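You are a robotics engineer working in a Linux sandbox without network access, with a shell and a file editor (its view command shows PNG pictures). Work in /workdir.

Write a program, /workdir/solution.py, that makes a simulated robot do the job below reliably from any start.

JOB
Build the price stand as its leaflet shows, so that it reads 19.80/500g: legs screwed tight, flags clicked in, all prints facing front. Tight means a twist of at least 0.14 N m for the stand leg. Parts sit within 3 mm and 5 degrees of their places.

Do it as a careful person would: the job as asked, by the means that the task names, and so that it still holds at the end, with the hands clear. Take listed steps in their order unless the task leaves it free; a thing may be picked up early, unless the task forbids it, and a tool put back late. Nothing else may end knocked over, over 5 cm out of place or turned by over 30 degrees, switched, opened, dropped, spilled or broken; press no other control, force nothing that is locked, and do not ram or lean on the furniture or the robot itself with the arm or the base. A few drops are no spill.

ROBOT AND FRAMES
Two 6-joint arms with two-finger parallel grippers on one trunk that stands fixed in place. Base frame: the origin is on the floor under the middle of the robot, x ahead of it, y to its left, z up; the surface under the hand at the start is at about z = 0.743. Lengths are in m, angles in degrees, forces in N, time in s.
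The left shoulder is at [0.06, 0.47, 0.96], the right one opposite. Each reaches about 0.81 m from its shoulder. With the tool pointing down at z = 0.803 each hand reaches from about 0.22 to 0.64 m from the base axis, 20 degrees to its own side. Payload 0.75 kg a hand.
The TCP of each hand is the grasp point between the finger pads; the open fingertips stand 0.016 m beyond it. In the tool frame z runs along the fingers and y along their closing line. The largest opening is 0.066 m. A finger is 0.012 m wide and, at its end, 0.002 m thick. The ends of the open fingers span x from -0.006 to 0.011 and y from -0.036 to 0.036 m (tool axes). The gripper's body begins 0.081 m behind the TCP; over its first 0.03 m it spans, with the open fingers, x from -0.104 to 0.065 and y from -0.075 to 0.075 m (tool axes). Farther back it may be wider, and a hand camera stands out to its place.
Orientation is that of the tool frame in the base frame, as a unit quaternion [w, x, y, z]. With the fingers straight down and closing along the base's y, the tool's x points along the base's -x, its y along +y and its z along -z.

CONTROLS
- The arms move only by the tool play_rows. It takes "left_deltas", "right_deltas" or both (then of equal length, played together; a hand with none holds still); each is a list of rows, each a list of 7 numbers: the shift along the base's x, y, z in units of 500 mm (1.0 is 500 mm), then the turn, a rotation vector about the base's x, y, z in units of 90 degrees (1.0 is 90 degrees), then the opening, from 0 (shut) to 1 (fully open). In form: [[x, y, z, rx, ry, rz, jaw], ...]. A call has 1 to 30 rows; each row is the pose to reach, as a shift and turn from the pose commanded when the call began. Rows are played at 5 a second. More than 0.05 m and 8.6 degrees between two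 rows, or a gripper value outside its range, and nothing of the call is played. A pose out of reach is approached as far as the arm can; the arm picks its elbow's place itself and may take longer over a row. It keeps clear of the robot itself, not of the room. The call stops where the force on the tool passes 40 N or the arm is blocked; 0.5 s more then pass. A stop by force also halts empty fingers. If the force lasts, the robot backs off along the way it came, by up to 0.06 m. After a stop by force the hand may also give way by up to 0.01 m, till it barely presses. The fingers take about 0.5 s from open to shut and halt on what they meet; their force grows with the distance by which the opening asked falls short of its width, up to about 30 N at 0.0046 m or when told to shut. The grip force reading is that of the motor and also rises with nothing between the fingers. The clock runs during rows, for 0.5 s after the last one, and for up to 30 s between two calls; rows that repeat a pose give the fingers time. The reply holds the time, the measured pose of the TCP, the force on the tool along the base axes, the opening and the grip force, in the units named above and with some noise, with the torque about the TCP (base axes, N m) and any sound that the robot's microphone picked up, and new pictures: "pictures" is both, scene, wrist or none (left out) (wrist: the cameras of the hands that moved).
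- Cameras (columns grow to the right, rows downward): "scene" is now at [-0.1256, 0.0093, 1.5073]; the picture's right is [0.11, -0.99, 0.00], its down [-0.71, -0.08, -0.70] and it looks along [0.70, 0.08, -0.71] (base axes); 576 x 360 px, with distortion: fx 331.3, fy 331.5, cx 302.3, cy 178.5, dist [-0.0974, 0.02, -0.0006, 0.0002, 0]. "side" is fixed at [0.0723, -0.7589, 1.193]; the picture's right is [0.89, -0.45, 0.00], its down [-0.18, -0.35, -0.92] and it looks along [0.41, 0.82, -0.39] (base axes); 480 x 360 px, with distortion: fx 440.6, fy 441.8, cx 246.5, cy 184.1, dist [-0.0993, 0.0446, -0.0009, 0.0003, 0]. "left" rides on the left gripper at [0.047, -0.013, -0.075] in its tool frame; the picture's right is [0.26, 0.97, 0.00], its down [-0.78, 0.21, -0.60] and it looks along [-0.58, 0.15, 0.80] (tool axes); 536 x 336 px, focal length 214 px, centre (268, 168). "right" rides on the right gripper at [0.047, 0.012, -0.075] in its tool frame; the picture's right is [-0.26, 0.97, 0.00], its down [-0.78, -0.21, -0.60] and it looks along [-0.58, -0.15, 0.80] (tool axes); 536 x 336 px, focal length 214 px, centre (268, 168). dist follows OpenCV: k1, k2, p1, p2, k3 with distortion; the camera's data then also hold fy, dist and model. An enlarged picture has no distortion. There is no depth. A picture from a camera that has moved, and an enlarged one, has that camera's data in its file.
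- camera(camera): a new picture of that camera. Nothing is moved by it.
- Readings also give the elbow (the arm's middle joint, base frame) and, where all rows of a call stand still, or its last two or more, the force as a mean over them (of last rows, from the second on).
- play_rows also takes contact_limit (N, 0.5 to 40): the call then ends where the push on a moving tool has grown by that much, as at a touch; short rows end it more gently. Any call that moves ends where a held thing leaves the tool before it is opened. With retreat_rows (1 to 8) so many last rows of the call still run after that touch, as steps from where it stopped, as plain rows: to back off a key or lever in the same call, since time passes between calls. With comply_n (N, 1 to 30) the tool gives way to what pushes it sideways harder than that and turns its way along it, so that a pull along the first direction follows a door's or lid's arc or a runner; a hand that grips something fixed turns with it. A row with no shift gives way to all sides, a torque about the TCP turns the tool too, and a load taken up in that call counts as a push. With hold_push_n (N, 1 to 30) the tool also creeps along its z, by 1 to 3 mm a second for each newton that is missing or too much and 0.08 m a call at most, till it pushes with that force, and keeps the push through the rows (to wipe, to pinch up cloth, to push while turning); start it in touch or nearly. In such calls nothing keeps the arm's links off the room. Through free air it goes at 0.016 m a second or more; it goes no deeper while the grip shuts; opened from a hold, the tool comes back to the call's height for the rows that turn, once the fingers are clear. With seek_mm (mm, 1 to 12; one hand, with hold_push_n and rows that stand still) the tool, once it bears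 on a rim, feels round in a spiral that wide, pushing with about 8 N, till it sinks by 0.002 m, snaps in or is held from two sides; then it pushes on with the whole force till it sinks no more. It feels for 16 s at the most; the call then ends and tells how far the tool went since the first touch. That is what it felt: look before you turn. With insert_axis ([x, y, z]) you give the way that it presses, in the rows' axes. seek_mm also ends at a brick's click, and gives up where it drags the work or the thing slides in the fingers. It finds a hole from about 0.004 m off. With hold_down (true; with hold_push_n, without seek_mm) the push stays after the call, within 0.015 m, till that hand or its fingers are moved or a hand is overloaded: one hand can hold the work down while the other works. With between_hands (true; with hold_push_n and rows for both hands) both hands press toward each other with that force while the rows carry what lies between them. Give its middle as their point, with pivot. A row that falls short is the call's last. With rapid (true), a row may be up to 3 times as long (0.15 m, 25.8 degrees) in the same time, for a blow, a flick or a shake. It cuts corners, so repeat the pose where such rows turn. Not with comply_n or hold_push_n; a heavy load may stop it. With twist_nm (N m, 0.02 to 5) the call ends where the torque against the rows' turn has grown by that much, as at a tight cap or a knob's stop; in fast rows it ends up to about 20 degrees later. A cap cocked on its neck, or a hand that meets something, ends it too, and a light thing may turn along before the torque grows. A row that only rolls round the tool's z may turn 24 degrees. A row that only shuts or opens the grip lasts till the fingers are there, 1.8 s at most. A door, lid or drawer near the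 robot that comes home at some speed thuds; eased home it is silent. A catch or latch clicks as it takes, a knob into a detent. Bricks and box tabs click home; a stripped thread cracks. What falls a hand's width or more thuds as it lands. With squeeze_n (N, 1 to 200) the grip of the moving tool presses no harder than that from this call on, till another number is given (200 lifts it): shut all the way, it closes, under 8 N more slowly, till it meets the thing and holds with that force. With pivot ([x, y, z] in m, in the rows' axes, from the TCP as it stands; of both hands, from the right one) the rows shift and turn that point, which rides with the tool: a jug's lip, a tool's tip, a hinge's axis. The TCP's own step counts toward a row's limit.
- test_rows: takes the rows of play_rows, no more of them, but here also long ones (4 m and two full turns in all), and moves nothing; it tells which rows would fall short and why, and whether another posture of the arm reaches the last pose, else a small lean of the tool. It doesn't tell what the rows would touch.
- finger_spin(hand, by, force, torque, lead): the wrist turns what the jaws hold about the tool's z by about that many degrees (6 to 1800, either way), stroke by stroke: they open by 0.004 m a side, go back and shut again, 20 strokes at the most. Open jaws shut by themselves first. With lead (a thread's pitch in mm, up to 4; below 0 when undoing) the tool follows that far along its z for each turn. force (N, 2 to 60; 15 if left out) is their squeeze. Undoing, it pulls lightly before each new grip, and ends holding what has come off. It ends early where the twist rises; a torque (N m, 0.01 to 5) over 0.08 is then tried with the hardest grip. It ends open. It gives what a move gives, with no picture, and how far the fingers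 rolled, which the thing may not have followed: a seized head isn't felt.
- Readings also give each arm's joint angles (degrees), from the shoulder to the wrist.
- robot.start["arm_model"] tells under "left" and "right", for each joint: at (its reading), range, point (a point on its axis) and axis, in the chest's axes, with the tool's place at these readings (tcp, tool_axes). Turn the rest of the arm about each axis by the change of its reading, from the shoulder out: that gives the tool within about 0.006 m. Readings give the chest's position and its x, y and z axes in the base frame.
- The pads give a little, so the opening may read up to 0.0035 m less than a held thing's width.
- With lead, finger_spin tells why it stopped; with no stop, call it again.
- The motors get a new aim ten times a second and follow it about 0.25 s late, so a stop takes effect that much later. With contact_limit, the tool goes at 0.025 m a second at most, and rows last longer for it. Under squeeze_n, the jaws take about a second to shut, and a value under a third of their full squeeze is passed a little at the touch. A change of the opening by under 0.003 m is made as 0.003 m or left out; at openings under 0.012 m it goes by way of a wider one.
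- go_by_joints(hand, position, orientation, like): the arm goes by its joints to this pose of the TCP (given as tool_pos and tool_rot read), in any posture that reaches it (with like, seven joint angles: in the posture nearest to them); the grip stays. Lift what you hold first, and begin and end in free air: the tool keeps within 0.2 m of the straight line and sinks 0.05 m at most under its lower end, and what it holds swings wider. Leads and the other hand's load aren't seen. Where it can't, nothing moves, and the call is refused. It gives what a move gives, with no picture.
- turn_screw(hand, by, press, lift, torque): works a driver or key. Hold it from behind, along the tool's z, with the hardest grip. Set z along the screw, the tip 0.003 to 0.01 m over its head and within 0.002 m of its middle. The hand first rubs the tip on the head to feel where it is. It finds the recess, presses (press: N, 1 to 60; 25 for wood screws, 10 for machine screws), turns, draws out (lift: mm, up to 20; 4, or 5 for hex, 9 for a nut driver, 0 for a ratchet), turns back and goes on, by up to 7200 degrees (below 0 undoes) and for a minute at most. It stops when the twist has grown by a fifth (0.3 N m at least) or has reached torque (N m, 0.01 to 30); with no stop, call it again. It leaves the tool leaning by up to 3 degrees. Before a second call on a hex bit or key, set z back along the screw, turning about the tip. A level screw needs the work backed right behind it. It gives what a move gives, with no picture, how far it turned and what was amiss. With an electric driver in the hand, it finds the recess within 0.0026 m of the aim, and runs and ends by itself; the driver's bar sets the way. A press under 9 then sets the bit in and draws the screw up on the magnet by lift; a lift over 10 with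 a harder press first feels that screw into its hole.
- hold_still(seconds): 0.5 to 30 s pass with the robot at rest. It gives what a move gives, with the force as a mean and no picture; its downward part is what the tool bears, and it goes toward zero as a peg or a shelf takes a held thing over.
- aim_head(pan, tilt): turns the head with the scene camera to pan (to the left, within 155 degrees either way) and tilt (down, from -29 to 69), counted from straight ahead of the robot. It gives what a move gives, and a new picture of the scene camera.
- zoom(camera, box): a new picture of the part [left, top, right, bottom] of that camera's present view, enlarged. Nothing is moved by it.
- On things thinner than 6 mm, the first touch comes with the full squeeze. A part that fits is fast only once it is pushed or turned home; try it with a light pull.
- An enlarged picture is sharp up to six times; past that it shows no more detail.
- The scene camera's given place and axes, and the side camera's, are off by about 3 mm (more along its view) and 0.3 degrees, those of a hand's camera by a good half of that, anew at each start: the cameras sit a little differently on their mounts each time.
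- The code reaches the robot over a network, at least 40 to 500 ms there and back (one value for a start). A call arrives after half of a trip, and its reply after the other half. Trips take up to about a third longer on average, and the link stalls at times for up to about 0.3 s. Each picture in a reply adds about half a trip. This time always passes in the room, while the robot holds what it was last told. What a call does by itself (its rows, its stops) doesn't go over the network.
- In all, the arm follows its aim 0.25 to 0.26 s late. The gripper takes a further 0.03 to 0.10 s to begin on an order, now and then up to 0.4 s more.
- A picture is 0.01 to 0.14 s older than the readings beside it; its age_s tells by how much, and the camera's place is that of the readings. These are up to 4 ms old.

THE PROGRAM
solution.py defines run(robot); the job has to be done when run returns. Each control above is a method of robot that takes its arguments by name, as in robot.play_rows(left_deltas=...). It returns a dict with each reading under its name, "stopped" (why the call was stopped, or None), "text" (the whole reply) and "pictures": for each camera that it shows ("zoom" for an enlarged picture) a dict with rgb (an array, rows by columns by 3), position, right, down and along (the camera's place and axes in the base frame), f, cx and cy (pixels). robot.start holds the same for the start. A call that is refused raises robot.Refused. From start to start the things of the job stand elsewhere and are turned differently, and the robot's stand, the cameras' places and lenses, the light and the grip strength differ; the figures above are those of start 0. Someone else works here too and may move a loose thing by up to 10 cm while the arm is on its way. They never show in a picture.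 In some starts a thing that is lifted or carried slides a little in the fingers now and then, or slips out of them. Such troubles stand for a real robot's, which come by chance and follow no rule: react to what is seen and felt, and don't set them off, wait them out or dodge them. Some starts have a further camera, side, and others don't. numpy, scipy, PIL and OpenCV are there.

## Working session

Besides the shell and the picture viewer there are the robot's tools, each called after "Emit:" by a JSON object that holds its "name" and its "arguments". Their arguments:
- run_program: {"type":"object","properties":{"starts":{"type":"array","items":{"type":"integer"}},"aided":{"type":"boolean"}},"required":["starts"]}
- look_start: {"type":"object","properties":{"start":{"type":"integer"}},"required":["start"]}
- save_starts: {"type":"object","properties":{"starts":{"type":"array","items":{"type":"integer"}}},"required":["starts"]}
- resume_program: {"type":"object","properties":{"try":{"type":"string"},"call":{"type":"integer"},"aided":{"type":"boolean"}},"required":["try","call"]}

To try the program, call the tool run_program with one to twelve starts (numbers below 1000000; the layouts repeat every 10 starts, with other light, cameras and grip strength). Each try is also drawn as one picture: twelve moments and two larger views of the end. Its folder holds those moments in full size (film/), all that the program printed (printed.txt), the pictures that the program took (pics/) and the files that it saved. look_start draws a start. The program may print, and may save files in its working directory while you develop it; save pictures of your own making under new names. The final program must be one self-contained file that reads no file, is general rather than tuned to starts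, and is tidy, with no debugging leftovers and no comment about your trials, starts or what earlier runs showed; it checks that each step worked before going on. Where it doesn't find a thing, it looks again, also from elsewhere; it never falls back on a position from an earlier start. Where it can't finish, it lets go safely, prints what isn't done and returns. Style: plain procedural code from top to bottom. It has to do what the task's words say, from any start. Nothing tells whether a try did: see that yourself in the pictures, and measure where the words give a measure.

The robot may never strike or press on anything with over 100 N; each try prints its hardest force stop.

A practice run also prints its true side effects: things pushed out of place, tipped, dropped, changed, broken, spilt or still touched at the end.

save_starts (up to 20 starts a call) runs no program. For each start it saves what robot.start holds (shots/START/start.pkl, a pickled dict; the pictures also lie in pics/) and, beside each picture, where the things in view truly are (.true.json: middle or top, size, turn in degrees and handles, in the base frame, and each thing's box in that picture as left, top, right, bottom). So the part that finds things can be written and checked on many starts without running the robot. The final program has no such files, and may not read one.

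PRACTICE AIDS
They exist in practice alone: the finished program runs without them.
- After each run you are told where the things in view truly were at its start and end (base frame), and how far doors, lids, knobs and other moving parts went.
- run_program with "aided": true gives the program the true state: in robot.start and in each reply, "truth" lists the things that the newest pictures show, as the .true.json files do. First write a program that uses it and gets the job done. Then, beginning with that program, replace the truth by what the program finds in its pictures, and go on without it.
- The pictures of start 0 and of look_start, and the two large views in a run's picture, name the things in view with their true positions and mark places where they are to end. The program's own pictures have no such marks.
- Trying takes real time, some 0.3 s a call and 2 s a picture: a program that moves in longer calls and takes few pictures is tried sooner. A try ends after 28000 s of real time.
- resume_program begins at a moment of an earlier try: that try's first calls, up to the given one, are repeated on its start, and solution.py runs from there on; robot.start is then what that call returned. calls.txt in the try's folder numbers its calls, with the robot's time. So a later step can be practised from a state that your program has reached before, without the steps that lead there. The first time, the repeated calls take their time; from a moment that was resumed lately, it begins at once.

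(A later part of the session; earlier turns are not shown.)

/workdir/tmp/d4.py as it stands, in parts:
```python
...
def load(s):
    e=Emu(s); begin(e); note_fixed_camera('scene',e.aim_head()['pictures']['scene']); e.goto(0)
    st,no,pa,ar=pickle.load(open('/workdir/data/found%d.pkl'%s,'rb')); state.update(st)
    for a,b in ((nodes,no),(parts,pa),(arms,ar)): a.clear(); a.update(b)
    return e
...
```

Emit:
{"name": "run_program", "arguments": {"starts": [208,209,210,211,214,216,218,219]}}

```text
start 208: the program ran to its end; ended at 1690 s after 1173 calls; force stops 0; side effects: none; picture: runs/043_start208/film.png
truly, at the start (base frame, m): tile rail middle [0.582, 0.061, 0.768], turned 91.0 degrees; yuan tile middle [0.491, -0.185, 0.771], turned 48.0 degrees; number one tile middle [0.607, 0.268, 0.779], turned 5.0 degrees; number nine tile middle [0.417, 0.006, 0.779], turned 101.0 degrees; point tile middle [0.621, -0.135, 0.78], turned -90.0 degrees; number eight tile middle [0.348, 0.299, 0.779], turned 85.0 degrees; number zero tile middle [0.566, -0.208, 0.757], turned -120.0 degrees; weight tile middle [0.505, 0.315, 0.78], turned -90.0 degrees; red name card middle [0.645, 0.09, 0.814], turned -90.0 degrees; stand leg middle [0.404, 0.262, 0.762], turned -72.0 degrees; stand leg middle [0.405, -0.065, 0.782], turned -90.0 degrees; orange star flag middle [0.38, 0.15, 0.832], turned -90.0 degrees; green round flag middle [0.38, 0.03, 0.831], turned -90.0 degrees; number five tile middle [0.389, -0.135, 0.78], turned -90.0 degrees; number three tile middle [0.447, 0.315, 0.78], turned -90.0 degrees; clear divider middle [0.44, -0.26, 0.79], turned 0.0 degrees
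truly, at the end (base frame, m): tile rail middle [0.478, 0.092, 0.83], turned -92.0 degrees; yuan tile middle [0.472, 0.194, 0.861], turned -92.0 degrees; number one tile middle [0.471, 0.16, 0.861], turned -92.0 degrees; number nine tile middle [0.47, 0.126, 0.861], turned -92.0 degrees; point tile middle [0.469, 0.099, 0.861], turned -92.0 degrees; number eight tile middle [0.468, 0.072, 0.861], turned -92.0 degrees; number zero tile middle [0.467, 0.039, 0.861], turned -92.0 degrees; weight tile middle [0.466, -0.002, 0.861], turned -92.0 degrees; red name card middle [0.489, 0.091, 0.895], turned -92.0 degrees; stand leg middle [0.48, 0.172, 0.795], turned 129.0 degrees; stand leg middle [0.476, 0.013, 0.795], turned -105.0 degrees; orange star flag middle [0.482, 0.228, 0.913], turned -92.0 degrees; green round flag middle [0.474, -0.044, 0.911], turned -91.0 degrees; purple price tag middle [0.385, -0.45, 0.768], turned -90.0 degrees; clear divider middle [0.44, -0.374, 0.79], turned 0.0 degrees; clear divider middle [0.44, -0.336, 0.79], turned 0.0 degrees
The price stand is built.

start 209: the program ran to its end; ended at 1159 s after 850 calls; force stops 1, the hardest at 40 N; side effects: none; picture: runs/043_start209/film.png
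truly, at the start (base frame, m): tile rail middle [0.535, 0.09, 0.768], turned -90.0 degrees; yuan tile middle [0.307, -0.115, 0.779], turned 69.0 degrees; number one tile middle [0.455, 0.262, 0.779], turned 42.0 degrees; number nine tile middle [0.298, -0.036, 0.779], turned 128.0 degrees; point tile middle [0.571, -0.135, 0.78], turned -90.0 degrees; number eight tile middle [0.535, 0.269, 0.779], turned 121.0 degrees; number zero tile middle [0.302, -0.159, 0.779], turned -99.0 degrees; weight tile middle [0.455, 0.315, 0.78], turned -90.0 degrees; red name card middle [0.595, 0.09, 0.814], turned -90.0 degrees; stand leg middle [0.354, 0.252, 0.762], turned -87.0 degrees; stand leg middle [0.378, -0.076, 0.764], turned 22.0 degrees; orange star flag middle [0.33, 0.15, 0.832], turned -90.0 degrees; green round flag middle [0.33, 0.03, 0.831], turned -90.0 degrees; number five tile middle [0.339, -0.135, 0.78], turned -90.0 degrees; clear divider middle [0.39, -0.26, 0.79], turned 0.0 degrees; stand foot middle [0.43, 0.09, 0.763], turned -90.0 degrees
truly, at the end (base frame, m): tile rail middle [0.429, 0.09, 0.83], turned -90.0 degrees; yuan tile middle [0.42, 0.192, 0.861], turned -90.0 degrees; number one tile middle [0.42, 0.158, 0.861], turned -90.0 degrees; number nine tile middle [0.42, 0.124, 0.861], turned -90.0 degrees; point tile middle [0.42, 0.097, 0.861], turned -90.0 degrees; number eight tile middle [0.42, 0.07, 0.861], turned -90.0 degrees; number zero tile middle [0.419, 0.037, 0.861], turned -90.0 degrees; weight tile middle [0.42, -0.005, 0.861], turned -90.0 degrees; red name card middle [0.44, 0.09, 0.895], turned -90.0 degrees; stand leg middle [0.429, 0.17, 0.795], turned 145.0 degrees; stand leg middle [0.428, 0.011, 0.795], turned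 -119.0 degrees; orange star flag middle [0.429, 0.226, 0.913], turned -91.0 degrees; green round flag middle [0.428, -0.046, 0.911], turned -90.0 degrees; purple price tag middle [0.335, -0.45, 0.768], turned -90.0 degrees; clear divider middle [0.39, -0.374, 0.79], turned 0.0 degrees; clear divider middle [0.39, -0.336, 0.79], turned 0.0 degrees
The price stand is built.

start 210: the program ran to its end; ended at 1362 s after 961 calls; force stops 0; side effects: none; picture: runs/043_start210/film.png
truly, at the start (base frame, m): tile rail middle [0.535, -0.01, 0.768], turned -90.0 degrees; yuan tile middle [0.656, -0.183, 0.748], turned -71.0 degrees; number one tile middle [0.309, -0.016, 0.779], turned 176.0 degrees; number nine tile middle [0.382, -0.298, 0.771], turned -136.0 degrees; point tile middle [0.571, -0.235, 0.78], turned -90.0 degrees; number eight tile middle [0.599, 0.136, 0.779], turned -174.0 degrees; number zero tile middle [0.625, -0.064, 0.771], turned -108.0 degrees; weight tile middle [0.455, 0.215, 0.78], turned -90.0 degrees; red name card middle [0.595, -0.01, 0.814], turned -90.0 degrees; stand leg middle [0.354, 0.127, 0.762], turned -173.0 degrees; stand leg middle [0.355, -0.165, 0.782], turned -90.0 degrees; orange star flag middle [0.33, 0.05, 0.832], turned -90.0 degrees; green round flag middle [0.33, -0.07, 0.831], turned -90.0 degrees; number five tile middle [0.339, -0.235, 0.78], turned -90.0 degrees; clear divider middle [0.39, -0.36, 0.79], turned 0.0 degrees; number three tile middle [0.397, 0.215, 0.78], turned -90.0 degrees
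truly, at the end (base frame, m): tile rail middle [0.43, -0.011, 0.83], turned -90.0 degrees; yuan tile middle [0.421, 0.092, 0.861], turned -90.0 degrees; number one tile middle [0.421, 0.058, 0.861], turned -90.0 degrees; number nine tile middle [0.421, 0.023, 0.861], turned -91.0 degrees; point tile middle [0.421, -0.003, 0.861], turned -90.0 degrees; number eight tile middle [0.421, -0.03, 0.861], turned -91.0 degrees; number zero tile middle [0.42, -0.064, 0.861], turned -90.0 degrees; weight tile middle [0.42, -0.106, 0.861], turned -90.0 degrees; red name card middle [0.441, -0.011, 0.895], turned -90.0 degrees; stand leg middle [0.431, 0.069, 0.795], turned 86.0 degrees; stand leg middle [0.429, -0.091, 0.795], turned -5.0 degrees; orange star flag middle [0.431, 0.125, 0.913], turned -90.0 degrees; green round flag middle [0.429, -0.147, 0.911], turned -90.0 degrees; clear divider middle [0.39, -0.436, 0.79], turned 0.0 degrees; clear divider middle [0.39, -0.398, 0.79], turned 0.0 degrees; clear divider middle [0.39, -0.474, 0.79], turned 0.0 degrees
The price stand is built.

start 211: the program ran to its end; ended at 1399 s after 1061 calls; force stops 0; side effects: none; picture: runs/043_start211/film.png
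truly, at the start (base frame, m): tile rail middle [0.535, -0.01, 0.768], turned -90.0 degrees; yuan tile middle [0.414, -0.189, 0.779], turned 123.0 degrees; number one tile middle [0.659, 0.212, 0.748], turned -84.0 degrees; number nine tile middle [0.527, -0.188, 0.779], turned -118.0 degrees; point tile middle [0.571, -0.235, 0.78], turned -90.0 degrees; number eight tile middle [0.471, 0.267, 0.771], turned -22.0 degrees; number zero tile middle [0.308, -0.139, 0.779], turned -67.0 degrees; weight tile middle [0.455, 0.215, 0.78], turned -90.0 degrees; red name card middle [0.595, -0.01, 0.814], turned -90.0 degrees; stand leg middle [0.359, 0.123, 0.762], turned -84.0 degrees; stand leg middle [0.369, -0.157, 0.762], turned -70.0 degrees; orange star flag middle [0.33, 0.05, 0.832], turned -90.0 degrees; green round flag middle [0.33, -0.07, 0.831], turned -90.0 degrees; number five tile middle [0.339, -0.235, 0.78], turned -90.0 degrees; number three tile middle [0.397, 0.215, 0.78], turned -90.0 degrees; clear divider middle [0.39, -0.36, 0.79], turned 0.0 degrees
truly, at the end (base frame, m): tile rail middle [0.43, -0.011, 0.83], turned -90.0 degrees; yuan tile middle [0.422, 0.091, 0.861], turned -91.0 degrees; number one tile middle [0.422, 0.057, 0.861], turned -90.0 degrees; number nine tile middle [0.421, 0.024, 0.861], turned -90.0 degrees; point tile middle [0.421, -0.004, 0.861], turned -90.0 degrees; number eight tile middle [0.421, -0.03, 0.861], turned -90.0 degrees; number zero tile middle [0.421, -0.065, 0.861], turned -90.0 degrees; weight tile middle [0.421, -0.106, 0.861], turned -90.0 degrees; red name card middle [0.441, -0.011, 0.895], turned -90.0 degrees; stand leg middle [0.431, 0.07, 0.795], turned 41.0 degrees; stand leg middle [0.429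, -0.09, 0.795], turned -93.0 degrees; orange star flag middle [0.431, 0.125, 0.913], turned -91.0 degrees; green round flag middle [0.429, -0.147, 0.911], turned -91.0 degrees; clear divider middle [0.39, -0.436, 0.79], turned 0.0 degrees; clear divider middle [0.39, -0.398, 0.79], turned 0.0 degrees; clear divider middle [0.39, -0.474, 0.79], turned 0.0 degrees
The price stand is built.

start 214: the program ran to its end; ended at 1526 s after 942 calls; force stops 1, the hardest at 40 N; side effects: none; picture: runs/043_start214/film.png
truly, at the start (base frame, m): tile rail middle [0.535, 0.09, 0.768], turned -90.0 degrees; yuan tile middle [0.446, -0.072, 0.779], turned 141.0 degrees; number one tile middle [0.486, 0.245, 0.779], turned 69.0 degrees; number nine tile middle [0.603, -0.225, 0.761], turned -165.0 degrees; point tile middle [0.571, -0.135, 0.78], turned -90.0 degrees; number eight tile middle [0.371, 0.37, 0.771], turned -50.0 degrees; number zero tile middle [0.376, -0.051, 0.779], turned -173.0 degrees; weight tile middle [0.455, 0.315, 0.78], turned -90.0 degrees; red name card middle [0.595, 0.09, 0.814], turned -90.0 degrees; stand leg middle [0.355, 0.245, 0.782], turned -90.0 degrees; stand leg middle [0.373, -0.084, 0.763], turned -20.0 degrees; orange star flag middle [0.33, 0.15, 0.832], turned -90.0 degrees; green round flag middle [0.33, 0.03, 0.831], turned -90.0 degrees; number five tile middle [0.339, -0.135, 0.78], turned -90.0 degrees; clear divider middle [0.39, -0.26, 0.79], turned 0.0 degrees; clear divider middle [0.39, -0.298, 0.79], turned 0.0 degrees
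truly, at the end (base frame, m): tile rail middle [0.428, 0.09, 0.83], turned -92.0 degrees; yuan tile middle [0.422, 0.192, 0.861], turned -92.0 degrees; number one tile middle [0.421, 0.158, 0.861], turned -92.0 degrees; number nine tile middle [0.42, 0.124, 0.861], turned -92.0 degrees; point tile middle [0.419, 0.097, 0.861], turned -92.0 degrees; number eight tile middle [0.418, 0.07, 0.861], turned -92.0 degrees; number zero tile middle [0.417, 0.036, 0.861], turned -92.0 degrees; weight tile middle [0.415, -0.005, 0.861], turned -92.0 degrees; red name card middle [0.439, 0.089, 0.895], turned -92.0 degrees; stand leg middle [0.43, 0.171, 0.795], turned 28.0 degrees; stand leg middle [0.425, 0.011, 0.795], turned -69.0 degrees; orange star flag middle [0.433, 0.226, 0.913], turned -92.0 degrees; green round flag middle [0.423, -0.046, 0.911], turned -91.0 degrees; purple price tag middle [0.335, -0.45, 0.768], turned -90.0 degrees; clear divider middle [0.39, -0.374, 0.79], turned 0.0 degrees; clear divider middle [0.39, -0.336, 0.79], turned 0.0 degrees
The price stand is built.

start 216: the program ran to its end; ended at 1330 s after 876 calls; force stops 0; side effects: none; picture: runs/043_start216/film.png
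truly, at the start (base frame, m): tile rail middle [0.535, -0.01, 0.768], turned -90.0 degrees; yuan tile middle [0.311, -0.184, 0.779], turned 46.0 degrees; number one tile middle [0.604, 0.117, 0.779], turned -179.0 degrees; number nine tile middle [0.328, -0.117, 0.779], turned -4.0 degrees; point tile middle [0.571, -0.235, 0.78], turned -90.0 degrees; number eight tile middle [0.298, 0.256, 0.771], turned 52.0 degrees; number zero tile middle [0.63, -0.329, 0.745], turned 5.0 degrees; weight tile middle [0.455, 0.215, 0.78], turned -90.0 degrees; red name card middle [0.595, -0.01, 0.814], turned -90.0 degrees; stand leg middle [0.366, 0.143, 0.762], turned -135.0 degrees; stand leg middle [0.355, -0.165, 0.782], turned -90.0 degrees; orange star flag middle [0.33, 0.05, 0.832], turned -90.0 degrees; green round flag middle [0.33, -0.07, 0.831], turned -90.0 degrees; number three tile middle [0.397, 0.215, 0.78], turned -90.0 degrees; stand foot middle [0.43, -0.01, 0.763], turned -90.0 degrees; number five tile middle [0.339, -0.235, 0.78], turned -90.0 degrees
truly, at the end (base frame, m): tile rail middle [0.43, -0.01, 0.83], turned -91.0 degrees; yuan tile middle [0.422, 0.092, 0.861], turned -91.0 degrees; number one tile middle [0.422, 0.058, 0.861], turned -91.0 degrees; number nine tile middle [0.422, 0.024, 0.861], turned -91.0 degrees; point tile middle [0.421, -0.003, 0.861], turned -91.0 degrees; number eight tile middle [0.421, -0.03, 0.861], turned -91.0 degrees; number zero tile middle [0.421, -0.064, 0.861], turned -91.0 degrees; weight tile middle [0.42, -0.105, 0.861], turned -90.0 degrees; red name card middle [0.441, -0.01, 0.895], turned -91.0 degrees; stand leg middle [0.431, 0.07, 0.795], turned 48.0 degrees; stand leg middle [0.43, -0.09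, 0.795], turned 14.0 degrees; orange star flag middle [0.432, 0.126, 0.913], turned -91.0 degrees; green round flag middle [0.429, -0.146, 0.911], turned -91.0 degrees; clear divider middle [0.389, -0.436, 0.79], turned 0.0 degrees; clear divider middle [0.389, -0.398, 0.79], turned 0.0 degrees; clear divider middle [0.389, -0.474, 0.79], turned 0.0 degrees
The price stand is built.

start 218: the program ran to its end; ended at 1694 s after 1041 calls; force stops 0; side effects: none; picture: runs/043_start218/film.png
truly, at the start (base frame, m): tile rail middle [0.582, 0.061, 0.768], turned 91.0 degrees; yuan tile middle [0.491, -0.185, 0.771], turned 48.0 degrees; number one tile middle [0.607, 0.268, 0.779], turned 5.0 degrees; number nine tile middle [0.417, 0.006, 0.779], turned 101.0 degrees; point tile middle [0.621, -0.135, 0.78], turned -90.0 degrees; number eight tile middle [0.348, 0.299, 0.779], turned 85.0 degrees; number zero tile middle [0.566, -0.208, 0.757], turned -120.0 degrees; weight tile middle [0.505, 0.315, 0.78], turned -90.0 degrees; red name card middle [0.645, 0.09, 0.814], turned -90.0 degrees; stand leg middle [0.404, 0.262, 0.762], turned -72.0 degrees; stand leg middle [0.405, -0.065, 0.782], turned -90.0 degrees; orange star flag middle [0.38, 0.15, 0.832], turned -90.0 degrees; green round flag middle [0.38, 0.03, 0.831], turned -90.0 degrees; stand foot middle [0.48, 0.09, 0.763], turned -90.0 degrees; number five tile middle [0.389, -0.135, 0.78], turned -90.0 degrees; number three tile middle [0.447, 0.315, 0.78], turned -90.0 degrees
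truly, at the end (base frame, m): tile rail middle [0.476, 0.092, 0.83], turned -92.0 degrees; yuan tile middle [0.471, 0.195, 0.861], turned -92.0 degrees; number one tile middle [0.47, 0.16, 0.861], turned -92.0 degrees; number nine tile middle [0.39, -0.001, 0.756], turned 90.0 degrees; point tile middle [0.62, -0.135, 0.78], turned -90.0 degrees; number eight tile middle [0.348, 0.3, 0.779], turned 85.0 degrees; number zero tile middle [0.566, -0.208, 0.757], turned -120.0 degrees; weight tile middle [0.506, 0.316, 0.78], turned -90.0 degrees; red name card middle [0.645, 0.09, 0.814], turned -90.0 degrees; stand leg middle [0.48, 0.173, 0.795], turned 149.0 degrees; stand leg middle [0.473, 0.013, 0.795], turned -34.0 degrees; orange star flag middle [0.38, 0.151, 0.832], turned -90.0 degrees; green round flag middle [0.38, 0.031, 0.831], turned -90.0 degrees; purple price tag middle [0.385, -0.45, 0.768], turned -90.0 degrees; clear divider middle [0.44, -0.374, 0.79], turned 0.0 degrees; clear divider middle [0.44, -0.336, 0.79], turned 0.0 degrees
Not done: nine, point, eight, zero, weight, card, star, round

start 219: the program ran to its end; ended at 406 s after 245 calls; force stops 0; side effects: none; picture: runs/043_start219/film.png
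truly, at the start (base frame, m): tile rail middle [0.535, 0.09, 0.768], turned -90.0 degrees; yuan tile middle [0.307, -0.115, 0.779], turned 69.0 degrees; number one tile middle [0.455, 0.262, 0.779], turned 42.0 degrees; number nine tile middle [0.298, -0.036, 0.779], turned 128.0 degrees; point tile middle [0.571, -0.135, 0.78], turned -90.0 degrees; number eight tile middle [0.535, 0.269, 0.779], turned 121.0 degrees; number zero tile middle [0.302, -0.159, 0.779], turned -99.0 degrees; weight tile middle [0.455, 0.315, 0.78], turned -90.0 degrees; red name card middle [0.595, 0.09, 0.814], turned -90.0 degrees; stand leg middle [0.354, 0.252, 0.762], turned -87.0 degrees; stand leg middle [0.378, -0.076, 0.764], turned 22.0 degrees; orange star flag middle [0.33, 0.15, 0.832], turned -90.0 degrees; green round flag middle [0.33, 0.03, 0.831], turned -90.0 degrees; number five tile middle [0.339, -0.135, 0.78], turned -90.0 degrees; number three tile middle [0.397, 0.315, 0.78], turned -90.0 degrees; clear divider middle [0.39, -0.26, 0.79], turned 0.0 degrees
truly, at the end (base frame, m): tile rail middle [0.536, 0.089, 0.768], turned -90.0 degrees; yuan tile middle [0.308, -0.115, 0.779], turned 69.0 degrees; number one tile middle [0.456, 0.261, 0.779], turned 42.0 degrees; number nine tile middle [0.299, -0.036, 0.779], turned 128.0 degrees; point tile middle [0.572, -0.136, 0.78], turned -90.0 degrees; number eight tile middle [0.536, 0.268, 0.779], turned 121.0 degrees; number zero tile middle [0.303, -0.159, 0.779], turned -99.0 degrees; weight tile middle [0.456, 0.314, 0.78], turned -90.0 degrees; red name card middle [0.596, 0.089, 0.814], turned -90.0 degrees; stand leg middle [0.436, 0.169, 0.796], turned -94.0 degrees; stand leg middle [0.379, -0.077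, 0.762], turned 11.0 degrees; orange star flag middle [0.331, 0.15, 0.832], turned -90.0 degrees; green round flag middle [0.331, 0.03, 0.831], turned -90.0 degrees; purple price tag middle [0.335, -0.45, 0.768], turned -90.0 degrees; clear divider middle [0.39, -0.374, 0.79], turned 0.0 degrees; clear divider middle [0.39, -0.336, 0.79], turned 0.0 degrees
Not done: left leg, right leg, rail, yuan, one, nine, point, eight, zero, weight, card, star, round
```

```bash
cd /workdir; wc -l runs/043_start219/calls.txt; sed -n 60,245p runs/043_start219/calls.txt | cut -c1-200 | awk '{printf "%s | ", $0} NR%3==0{print ""}' | cut -c1-420
```

```text
245 runs/043_start219/calls.txt
60 87.4 s zoom | 61 87.6 s zoom | 62 87.8 s zoom | 
63 88.2 s zoom | 64 90.5 s play_rows | 65 90.6 s zoom | 
66 91.0 s zoom | 67 93.6 s play_rows | 68 98.6 s play_rows | 
69 98.8 s zoom | 70 99.1 s zoom | 71 102.0 s play_rows | 
72 102.1 s zoom | 73 102.4 s zoom | 74 105.1 s play_rows | 
75 105.2 s zoom | 76 105.5 s zoom | 77 108.0 s play_rows | 
78 113.0 s play_rows | 79 113.2 s zoom | 80 113.5 s zoom | 
81 116.4 s play_rows | 82 116.5 s zoom | 83 116.8 s zoom | 
84 119.8 s play_rows | 85 119.9 s zoom | 86 120.2 s zoom | 
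87 122.9 s play_rows | 88 123.0 s zoom | 89 123.3 s zoom | 
90 125.8 s play_rows | 91 130.8 s play_rows | 92 130.9 s zoom | 
93 131.3 s zoom | 94 134.2 s play_rows | 95 134.3 s zoom | 
96 134.6 s zoom | 97 137.3 s play_rows | 98 137.4 s zoom | 
99 137.8 s zoom | 100 140.3 s play_rows | 101 145.3 s play_rows | 
102 145.4 s zoom | 103 145.8 s zoom | 104 148.9 s play_rows | 
105 149.0 s zoom | 106 149.3 s zoom | 107 151.7 s play_rows | 
108 151.8 s zoom | 109 152.0 s zoom | 110 152.2 s zoom | 
111 152.5 s zoom | 112 155.0 s play_rows | 113 155.1 s zoom | 
114 155.3 s zoom | 115 157.9 s play_rows | 116 163.0 s play_rows | 
117 163.1 s zoom | 118 163.4 s zoom | 119 166.3 s play_rows | 
120 166.4 s zoom | 121 166.7 s zoom | 122 169.8 s play_rows | 
123 169.9 s zoom | 124 170.2 s zoom | 125 172.9 s play_rows | 
126 173.0 s zoom | 127 173.3 s zoom | 128 173.6 s zoom | 
129 173.9 s zoom | 130 176.5 s play_rows | 131 176.6 s zoom | 
132 176.8 s zoom | 133 177.1 s zoom | 134 177.3 s zoom | 
135 179.9 s play_rows | 136 180.0 s zoom | 137 180.3 s zoom | 
138 183.0 s play_rows | 139 183.1 s zoom | 140 183.3 s zoom | 
141 186.1 s play_rows | 142 186.2 s zoom | 143 186.4 s zoom | 
144 188.9 s play_rows | 145 190.9 s play_rows | 146 191.0 s zoom | 
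147 191.3 s zoom | 148 192.3 s play_rows | 149 193.6 s play_rows | 
150 193.7 s zoom | 151 194.0 s zoom | 152 201.1 s play_rows | 
153 206.2 s play_rows | 154 206.3 s zoom | 155 206.5 s zoom | 
156 206.7 s zoom | 157 207.0 s zoom | 158 209.7 s play_rows | 
159 209.8 s zoom | 160 210.1 s zoom | 161 212.3 s play_rows | 
162 213.7 s play_rows | 163 221.2 s play_rows | 164 224.4 s play_rows | 
165 225.6 s play_rows | 166 230.5 s play_rows | 167 234.3 s play_rows | 
168 234.4 s zoom | 169 234.8 s zoom | 170 238.0 s play_rows | 
171 243.2 s play_rows | 172 243.3 s zoom | 173 243.5 s zoom | 
174 243.7 s zoom | 175 243.9 s zoom | 176 244.3 s zoom | 
177 253.5 s zoom | 178 254.2 s zoom | 179 260.0 s play_rows | 
180 260.1 s zoom | 181 260.3 s zoom | 182 260.6 s zoom | 
183 260.8 s zoom | 184 263.4 s play_rows | 185 263.5 s zoom | 
186 263.8 s zoom | 187 266.0 s play_rows | 188 267.4 s play_rows | 
189 274.9 s play_rows | 190 278.1 s play_rows | 191 279.3 s play_rows | 
192 284.1 s play_rows | 193 287.9 s play_rows | 194 288.1 s zoom | 
195 288.3 s zoom | 196 291.6 s play_rows | 197 296.8 s play_rows | 
198 296.9 s zoom | 199 297.1 s zoom | 200 297.3 s zoom | 
201 297.6 s zoom | 202 307.5 s zoom | 203 313.3 s play_rows | 
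204 313.4 s zoom | 205 313.6 s zoom | 206 313.9 s zoom | 
207 314.1 s zoom | 208 316.8 s play_rows | 209 316.9 s zoom | 
210 317.1 s zoom | 211 319.4 s play_rows | 212 320.8 s play_rows | 
213 329.4 s play_rows | 214 332.6 s play_rows | 215 333.8 s play_rows | 
216 338.9 s play_rows | 217 342.5 s play_rows | 218 342.7 s zoom | 
219 343.0 s zoom | 220 346.2 s play_rows | 221 351.4 s play_rows | 
222 351.5 s zoom | 223 351.7 s zoom | 224 351.9 s zoom | 
225 352.2 s zoom | 226 361.7 s zoom | 227 367.6 s play_rows | 
228 367.7 s zoom | 229 367.9 s zoom | 230 368.1 s zoom | 
231 368.4 s zoom | 232 371.0 s play_rows | 233 371.1 s zoom | 
234 371.3 s zoom | 235 373.5 s play_rows | 236 374.9 s play_rows | 
237 384.0 s play_rows | 238 387.2 s play_rows | 239 388.4 s play_rows | 
240 393.5 s play_rows | 241 397.2 s play_rows | 242 397.3 s zoom | 
243 397.6 s zoom | 244 400.8 s play_rows | 245 406.1 s play_rows | 
```

View /workdir/runs/043_start219/film.png

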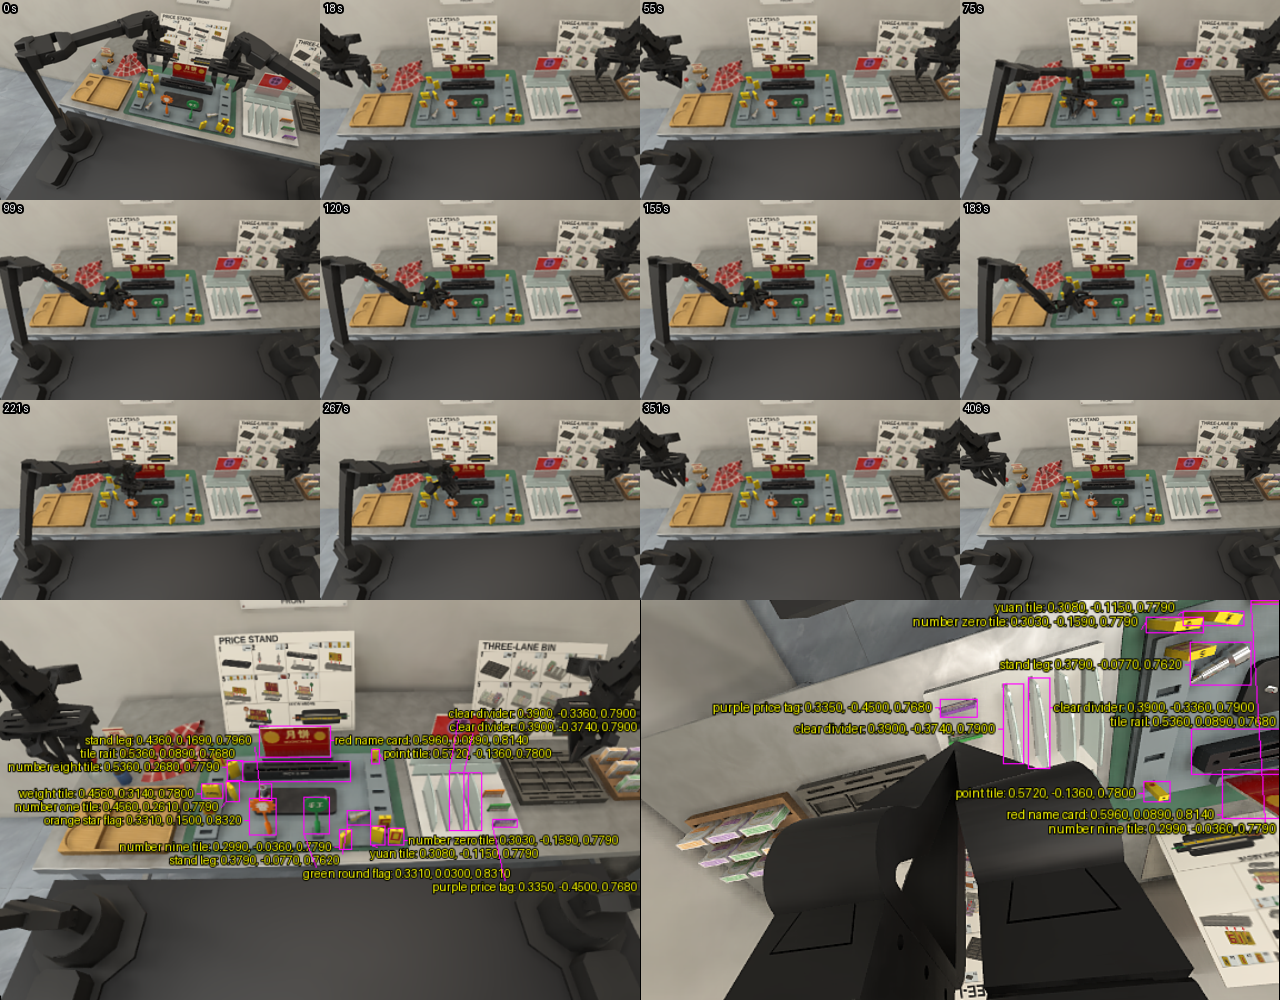

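```bash
cd /workdir && cat dev.py && cat tmp/full.py && cat tmp/sum.sh
```

```text
"""dev helpers: truth, drawing"""
import re, sys, json, glob, pickle, time
sys.path.insert(0,'/workdir')
import numpy as np, cv2
import sol
from sol import *
np.set_printoptions(precision=2,suppress=True,linewidth=200)
NAMES={'tile rail':('rail','rail'),'yuan tile':('yuan','tile30'),'number one tile':('one','tile30'),'number nine tile':('nine','tile30'),'point tile':('point','tile16'),
 'number eight tile':('eight','tile30'),'number zero tile':('zero','tile30'),'weight tile':('weight','tile44'),'red name card':('card','card'),'orange star flag':('star','star'),
 'green round flag':('round','round'),'number five tile':('five','tile30'),'number three tile':('three','tile30'),'number seven tile':('seven','tile30'),'stand foot':('foot','foot')}
def truth_things(s):
    seen={}
    for f in glob.glob(f'/workdir/shots/{s%10}/pics/*.true.json')+glob.glob(f'/workdir/shots/{s%10+10}/pics/*.true.json'):
        for t in json.load(open(f))['things']:
            n=t['name']
            if n=='stand leg': n='leg L' if t['centre'][1]>[x for x in (-0.01,-0.01,0.04,-0.01,0.09,-0.11,-0.01,-0.04,0.09,0.09)][s%10] else 'leg R'
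            seen[n]=t
    return seen
def truth_board(s):
    c=truth_things(s)['red name card']['centre']; return np.array([c[0]*1000-140,c[1]*1000,751])
def truth_parts(s):
    """approximate poses in board frame (lying/leaning orientation only approximate)"""
    th=truth_things(s); o=truth_board(s); out={}
    for n,t in th.items():
        if n not in NAMES and not n.startswith('leg'): continue
        name,kind=NAMES.get(n,(n,'leg')); c=np.array(t['centre'])*1000-o
        R=turn(EZ,(t['yaw']+90)*DEG)
        if t['tilt']>5: R=R@turn(EY,t['tilt']*DEG)
        out[name]=(kind,pose(c)@R@pose(-SHAPES[kind]['centre']))
    for name,kind,T in (('foot','foot',pose((-25,0,0))),('seven','tile30',pose((116,225,29))),('three','tile30',pose((-58,225,29))),('five','tile30',pose((-116,-225,29)))):
        out.setdefault(name,(kind,T))
    return out
def save(im,f='/workdir/tmp/a.png'): cv2.imwrite(f,np.ascontiguousarray(im[...,::-1]))
def overlay(view,sc=2,names=None):
    im=cv2.resize((255*(view['rgb']/255.)**0.7).astype(np.uint8),None,fx=sc,fy=sc,interpolation=cv2.INTER_CUBIC)
    for n in names or parts:
        e=seen_edges(view,printed_shape(n),where(n),solids([n]),most=900)
        if len(e)<3: continue
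        px,nr,_=edge_lines(view,e,np.zeros(3)); r,st=nearest_edges(view,px,nr,1.2)
        for p,a in zip(px,r):
            x,y=((p+0.5)*sc).astype(int); im[max(y-1,0):y+1,max(x-1,0):x+1]=(0,255,0) if abs(a)<1.2 else (255,0,255)
    return im
def grid(ims,cols):
    h=max(i.shape[0] for i in ims); w=max(i.shape[1] for i in ims); ims=[np.pad(i,((0,h-i.shape[0]),(0,w-i.shape[1]),(0,0))) for i in ims]
    while len(ims)%cols: ims.append(ims[0]*0)
    return np.vstack([np.hstack(ims[i:i+cols]) for i in range(0,len(ims),cols)])
def six(T): return np.r_[T[:3,3],rotvec(T[:3,:3])/DEG]
def sd(name,other='board',centre=None): return np.sqrt(np.diag(doubt(name,other,middle(name) if centre is None else centre)))/LOOSE
class Fake:
    def __init__(s,start): s.start=start
def setup_truth(s,start=None,robot=None,spread=1.0):
    start=start or pickle.load(open(f'/workdir/shots/{s}/start.pkl','rb')); begin(robot or Fake(start))
    nodes['base']['T']=pose(-truth_board(s)); loosen('base',np.array([3,3,2,.05*DEG,.05*DEG,.5*DEG]),np.eye(4))
    for n,(k,T) in truth_parts(s).items(): put_part(n,k,T,LOOSE*spread)
class Rec:
    """records all calls"""
    def __init__(s,robot): s.robot=robot; s.start=robot.start; s.Refused=robot.Refused; s.log=[]; s.n=0
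    def __getattr__(s,name):
        def call(**kw):
            s.n+=1
            r=getattr(s.robot,name)(**kw)
            for l in r.get('text','').split('\n'):
                if l and not re.match(r'(left_|right_|clock|chest|head pan|(left|right) joints allow)',l) and name not in('zoom','camera','aim_head'): log('   TEXT',s.n,l[:200])
            return r
        return call
    def dump(s): pickle.dump((s.start,s.log),open('log.pkl','wb'))
VIEWS=[]; SNAP=[True]
def hook_views(out='ov'):
    import os; os.makedirs(out,exist_ok=True); orig=sol.track_all
    def track_all(view,last=None):
        n=state['robot'].n
        if SNAP[0]: pickle.dump((state['cov'].astype(np.float32),nodes,parts,arms,{k:view[k] for k in('f','cx','cy','camera')},last),open('%s/%04d.pkl'%(out,n),'wb'))
        f=orig(view,last)
        names=[k for k in parts if known(k) and k in f and k!='board']
        cv2.imwrite('%s/%04d_%s.jpg'%(out,n,view['camera'].split()[0]),overlay(view,1.5,names or ['board'])[...,::-1],[cv2.IMWRITE_JPEG_QUALITY,88])
        log('  look',n,view['camera'].split()[0],' '.join('%s%s %.2f'%('*'*(k==last),k.replace(' ','_'),x) for k,x in f.items()))
        return f
    sol.track_all=track_all
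def log(*a):
    with open('log.txt','a') as f: print(*a,file=f)
def fmt(x):
    if isinstance(x,np.ndarray) and x.shape==(4,4): return str(six(x).round(1))
    if isinstance(x,dict): return '{%s}'%' '.join('%s=%s'%(k,fmt(v)) for k,v in x.items() if k in('hand','tool','width','cost','final','target','kind','rest','mark'))
    if isinstance(x,(list,tuple)): return '[%s]'%' '.join(map(fmt,x[:4]))
    if isinstance(x,np.ndarray): return str(x.round(2)) if x.size<8 else '..'
    return '%.2f'%x if isinstance(x,float) else str(x)
DEPTH=[0]
def trace(*names):
    for fn in names:
        def wrap(*a,_f=getattr(sol,fn),_n=fn,**k):
            t=time.process_time(); log('#'*(DEPTH[0]+1),state['robot'].n,'t=%.0f'%state['reply']['clock'],_n,*[fmt(x) for x in a if not(isinstance(x,dict) and 'rgb' in x)]); DEPTH[0]+=1
            try: r=_f(*a,**k)
            finally: DEPTH[0]-=1
            if _n not in('lose','adopt'): log('#'*(DEPTH[0]+1),state['robot'].n,_n,'->',fmt(r),'cpu %.0f'%(time.process_time()-t))
            return r
        setattr(sol,fn,wrap)
def hook_moves():
    sol.print=lambda *a: log('>>',state['robot'].n,*map(fmt,a))
    orig=sol.follow
    def follow(hand,postures,*a,**k):
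        r=orig(hand,postures,*a,**k); T=links(hand,postures[-1])[6]; A=links(hand,arms[hand]['q'])[6]; n=arms[hand]['held']; r0=r; r='' if r else 'STOPPED'
        log('  move',state['robot'].n,hand,len(postures),'miss',between(T,A,T[:3,3])[:3].round(1),'open %.1f'%arms[hand]['opening'],(fmt(where(n))+' inhand '+fmt(nodes[n]['T'])) if n in parts else '','trim',arms[hand]['trim'][:3].round(1),r)
        return r0
    sol.follow=follow
def dump_parts():
    for n in parts:
        if n!='board': log('   part',n,nodes[n]['parent'],fmt(nodes[n]['T']),'LOST'*parts[n]['lost'],list(TILES)[ROWS[parts[n]['kind']][parts[n]['prints'][ROWS[parts[n]['kind']]].max(1).argmax()]] if n.startswith('tile') else '')
def progress(item,done):
    log('PROGRESS',item,done,state['reply']['clock']); dump_parts(); checkpoint(item)
def hook_progress(report):
    def after(fn,tag):
        def wrap(*a,_f=getattr(sol,fn)):
            r=_f(*a); t=tag(*a)
            if t: report(t,r)
            return r
        setattr(sol,fn,wrap)
    after('fit',lambda i:'' if i.endswith('leg') else i); after('fit_leg',lambda i:i); after('click_flags',lambda:'click'); after('look_over_stand',lambda:'straight')
def hook_screw():
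    _t,_s=sol.tighten,sol.stroke
    def tighten(*a):
        r=_t(*a); log('>> twist %.2f'%r); return r
    def stroke(h,tools,**k):
        r=_s(h,tools,**k)
        if k: log('>> stroke',state['robot'].n,len(tools),r,'open %.1f'%arms[h]['opening'],[round(nodes[n]['T'][2,3]-12,1) for n in parts if parent_of(n)=='foot' and n!='rail'])
        return r
    sol.tighten,sol.stroke=tighten,stroke
def hooks():
    hook_screw()
    hook_views(); hook_moves(); trace('survey','lose','adopt','plan','grip','put','let_go','wind','put_back','guard_rail','straighten_card','card_lean','click_flags','set_aside','clear_way','fit')
    orig=sol.travel
    def travel(*a,**k):
        r=orig(*a,**k)
        if not r: log('  TRAVEL FAILED',*map(fmt,a))
        return r
    sol.travel=travel; hook_progress(progress)
def checkpoint(tag):
    st={k:v for k,v in state.items() if k not in('robot','progress')}; n=state['robot'].n
    pickle.dump((st,nodes,parts,arms,n),open('ck_%s.pkl'%tag.replace(' ',''),'wb')); log('CHECKPOINT',tag,n)
def restore(robot,f):
    st,no,pa,ar,n=pickle.load(open('/workdir/runs/'+f,'rb')); rec=Rec(robot); rec.n=n
    for a,b in ((state,st),(nodes,no),(parts,pa),(arms,ar)): a.clear(); a.update(b)
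    state.setdefault('daring',False); state['robot']=rec; state['progress']=progress; return rec
def start_no():
    import os; return int(os.getcwd().split('start')[-1].split('_')[0])

def load_look(run,n):
    """state before look n of a run, and its view"""
    cov,no,pa,ar,v,last=pickle.load(open('/workdir/runs/%s/ov/%04d.pkl'%(run,n),'rb'))
    st=pickle.load(open('/workdir/runs/%s/ck_ready.pkl'%run,'rb'))[0]
    for a,b in ((state,st),(nodes,no),(parts,pa),(arms,ar)): a.clear(); a.update(b)
    state['cov']=cov.astype(float); state.setdefault('daring',False); return picture_of(run,n,v),last
def picture_of(run,n,v):
    best=None
    for f in glob.glob('/workdir/runs/%s/pics/*_zoom.json'%run):
        k=int(f.split('/')[-1].split('_')[0])
        if n<=k<n+150:
            j=json.load(open(f))
            if abs(j['f']-v['f'])+abs(j['cx']-v['cx'])+abs(j['cy']-v['cy'])<0.3 and (best is None or k<best[0]): best=(k,f)
    return make_view(v['camera'],dict(v,rgb=cv2.imread(best[1][:-4]+'png')[...,::-1].copy()))
import sys; sys.path.insert(0,'/workdir')
from dev import *
import traceback
def run(robot):
    hooks(); rec=Rec(robot); orig=sol.begin
    def begin(r): orig(r); state['progress']=progress
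    sol.begin=begin
    ready=sol.get_ready
    def get_ready(r):
        ok=ready(r); progress('ready',ok); return ok
    sol.get_ready=get_ready
    try: sol.run(rec)
    except Exception: log(traceback.format_exc()); print(traceback.format_exc()[-600:]); checkpoint('crash')
    dump_parts()
#!/bin/bash
for d in runs/$1_*; do f=$d/log.txt; echo "== $d: $(grep -i 'built\|Not done' $f | tail -1) twist $(grep '>> twist' $f | cut -c9- | tr '\n' ' ') snaps $(grep -c 'snap' $f)"; grep -E 'FAILED|TEXT.*(left the|thud|force on|blocked|crack)|^#+ [0-9]+ t=[0-9]+ (lose|put_back|clear_way)' $f | cut -c1-140; done
```

```bash
cd /workdir/runs/043_start219/pics && ls | tail -90 | tr '\n' ' '; cd /workdir; cat mont.py; python3 - <<'E'
import json,glob
for f in sorted(glob.glob('/workdir/runs/043_start219/pics/*.json'))[-75:]:
    j=json.load(open(f)); print(f[-14:-5],'%.0f'%j['f'],[round(x,2) for x in j['position']],end=' | ')
E
```

```text
183_zoom.json 183_zoom.png 184_zoom.json 184_zoom.png 194_zoom.json 194_zoom.png 195_zoom.json 195_zoom.png 198_zoom.json 198_zoom.png 199_zoom.json 199_zoom.png 200_zoom.json 200_zoom.png 201_zoom.json 201_zoom.png 202_zoom.json 202_zoom.png 203_zoom.json 203_zoom.png 205_zoom.json 205_zoom.png 207_zoom.json 207_zoom.png 208_zoom.json 208_zoom.png 209_zoom.json 209_zoom.png 210_zoom.json 210_zoom.png 212_zoom.json 212_zoom.png 213_zoom.json 213_zoom.png 223_zoom.json 223_zoom.png 224_zoom.json 224_zoom.png 227_zoom.json 227_zoom.png 228_zoom.json 228_zoom.png 229_zoom.json 229_zoom.png 230_zoom.json 230_zoom.png 231_zoom.json 231_zoom.png 234_zoom.json 234_zoom.png 235_zoom.json 235_zoom.png 236_zoom.json 236_zoom.png 237_zoom.json 237_zoom.png 239_zoom.json 239_zoom.png 240_zoom.json 240_zoom.png 249_zoom.json 249_zoom.png 250_zoom.json 250_zoom.png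 254_zoom.json 254_zoom.png 255_zoom.json 255_zoom.png 256_zoom.json 256_zoom.png 257_zoom.json 257_zoom.png 258_zoom.json 258_zoom.png 260_zoom.json 260_zoom.png 261_zoom.json 261_zoom.png 262_zoom.json 262_zoom.png 263_zoom.json 263_zoom.png 266_zoom.json 266_zoom.png 267_zoom.json 267_zoom.png 276_zoom.json 276_zoom.png 277_zoom.json 277_zoom.png import sys
from PIL import Image
def mont(files, out, cols=2, scale=1.0):
    ims=[Image.open(f).convert('RGB') for f in files]
    ims=[i.resize((int(i.width*scale),int(i.height*scale)),Image.LANCZOS) for i in ims]
    w=max(i.width for i in ims); h=max(i.height for i in ims)
    rows=(len(ims)+cols-1)//cols
    M=Image.new('RGB',(w*cols,h*rows))
    for k,i in enumerate(ims): M.paste(i,((k%cols)*w,(k//cols)*h))
    M.save(out)
if __name__=='__main__':
    mont(sys.argv[4:],sys.argv[1],int(sys.argv[2]),float(sys.argv[3]))
/132_zoom 1519 [-0.13, -0.0, 1.5] | /133_zoom 312 [0.39, 0.25, 0.8] | /136_zoom 1519 [-0.13, -0.0, 1.5] | /137_zoom 313 [0.39, 0.25, 0.8] | /140_zoom 1519 [-0.13, -0.0, 1.5] | /141_zoom 312 [0.39, 0.25, 0.79] | /143_zoom 1519 [-0.13, -0.0, 1.5] | /144_zoom 313 [0.38, 0.24, 0.79] | /147_zoom 1519 [-0.13, -0.0, 1.5] | /148_zoom 312 [0.38, 0.24, 0.79] | /149_zoom 1519 [-0.13, -0.0, 1.5] | /150_zoom 311 [0.38, 0.24, 0.79] | /152_zoom 585 [-0.13, -0.0, 1.5] | /153_zoom 1517 [-0.13, -0.0, 1.5] | /154_zoom 1519 [-0.13, -0.0, 1.5] | /155_zoom 309 [0.38, 0.25, 0.8] | /157_zoom 1519 [-0.13, -0.0, 1.5] | /158_zoom 307 [0.38, 0.24, 0.79] | /161_zoom 1519 [-0.13, -0.0, 1.5] | /162_zoom 307 [0.38, 0.24, 0.79] | /164_zoom 1519 [-0.13, -0.0, 1.5] | /165_zoom 307 [0.38, 0.24, 0.79] | /168_zoom 1519 [-0.13, -0.0, 1.5] | /169_zoom 306 [0.38, 0.23, 0.78] | /173_zoom 1208 [-0.13, -0.0, 1.5] | /174_zoom 312 [0.38, 0.23, 0.78] |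 /178_zoom 585 [-0.13, -0.0, 1.5] | /179_zoom 1517 [-0.13, -0.0, 1.5] | /180_zoom 1208 [-0.13, -0.0, 1.5] | /181_zoom 530 [0.48, 0.15, 0.93] | /183_zoom 1208 [-0.13, -0.0, 1.5] | /184_zoom 447 [0.48, 0.14, 0.9] | /194_zoom 1208 [-0.13, -0.0, 1.5] | /195_zoom 364 [0.47, 0.15, 0.88] | /198_zoom 585 [-0.13, -0.0, 1.5] | /199_zoom 585 [-0.13, -0.0, 1.5] | /200_zoom 1517 [-0.13, -0.0, 1.5] | /201_zoom 1528 [-0.13, -0.0, 1.5] | /202_zoom 585 [-0.13, -0.0, 1.5] | /203_zoom 1821 [-0.13, -0.0, 1.5] | /205_zoom 1829 [-0.13, -0.0, 1.5] | /207_zoom 585 [-0.13, -0.0, 1.5] | /208_zoom 1517 [-0.13, -0.0, 1.5] | /209_zoom 1208 [-0.13, -0.0, 1.5] | /210_zoom 522 [0.47, 0.14, 0.93] | /212_zoom 1208 [-0.13, -0.0, 1.5] | /213_zoom 448 [0.48, 0.15, 0.9] | /223_zoom 1208 [-0.13, -0.0, 1.5] | /224_zoom 379 [0.48, 0.15, 0.88] | /227_zoom 585 [-0.13, -0.0, 1.5] | /228_zoom 585 [-0.13, -0.0, 1.5] | /229_zoom 1517 [-0.13, -0.0, 1.5] | /230_zoom 585 [-0.13, -0.0, 1.5] | /231_zoom 1828 [-0.13, -0.0, 1.5] | /234_zoom 585 [-0.13, -0.0, 1.5] | /235_zoom 1517 [-0.13, -0.0, 1.5] | /236_zoom 1208 [-0.13, -0.0, 1.5] | /237_zoom 527 [0.48, 0.14, 0.93] | /239_zoom 1208 [-0.13, -0.0, 1.5] | /240_zoom 459 [0.48, 0.15, 0.9] | /249_zoom 1208 [-0.13, -0.0, 1.5] | /250_zoom 383 [0.48, 0.14, 0.88] | /254_zoom 585 [-0.13, -0.0, 1.5] | /255_zoom 585 [-0.13, -0.0, 1.5] | /256_zoom 1517 [-0.13, -0.0, 1.5] | /257_zoom 585 [-0.13, -0.0, 1.5] | /258_zoom 1829 [-0.13, -0.0, 1.5] | /260_zoom 585 [-0.13, -0.0, 1.5] | /261_zoom 1517 [-0.13, -0.0, 1.5] | /262_zoom 1210 [-0.13, -0.0, 1.5] | /263_zoom 526 [0.48, 0.14, 0.93] | /266_zoom 1208 [-0.13, -0.0, 1.5] | /267_zoom 462 [0.48, 0.15, 0.9] | /276_zoom 1208 [-0.13, -0.0, 1.5] | /277_zoom 383 [0.48, 0.15, 0.88] | 
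```

```bash
cd /workdir && cat > tmp/crop.py <<'E'
import sys,cv2,numpy as np
run,out,cols,w=sys.argv[1],sys.argv[2],int(sys.argv[3]),int(sys.argv[4]); ims=[]
for k in sys.argv[5:]:
    im=cv2.imread('/workdir/runs/%s/pics/%03d_zoom.png'%(run,int(k))); h=int(w*im.shape[0]/im.shape[1])
    im=cv2.resize((255*(im/255.)**0.75).astype(np.uint8),(w,h),interpolation=cv2.INTER_AREA); cv2.putText(im,k,(3,15),0,0.5,(0,255,0),1); ims.append(im)
H=max(i.shape[0] for i in ims); ims=[np.pad(i,((0,H-i.shape[0]),(0,0),(0,0))) for i in ims]
while len(ims)%cols: ims.append(ims[0]*0)
cv2.imwrite(out,np.vstack([np.hstack(ims[i:i+cols]) for i in range(0,len(ims),cols)]))
E
python3 tmp/crop.py 043_start219 tmp/a.png 4 400 169 174 184 195 203 205 213 224 231 240 250 258 267 277 276 261
```

```text
(no output)
```

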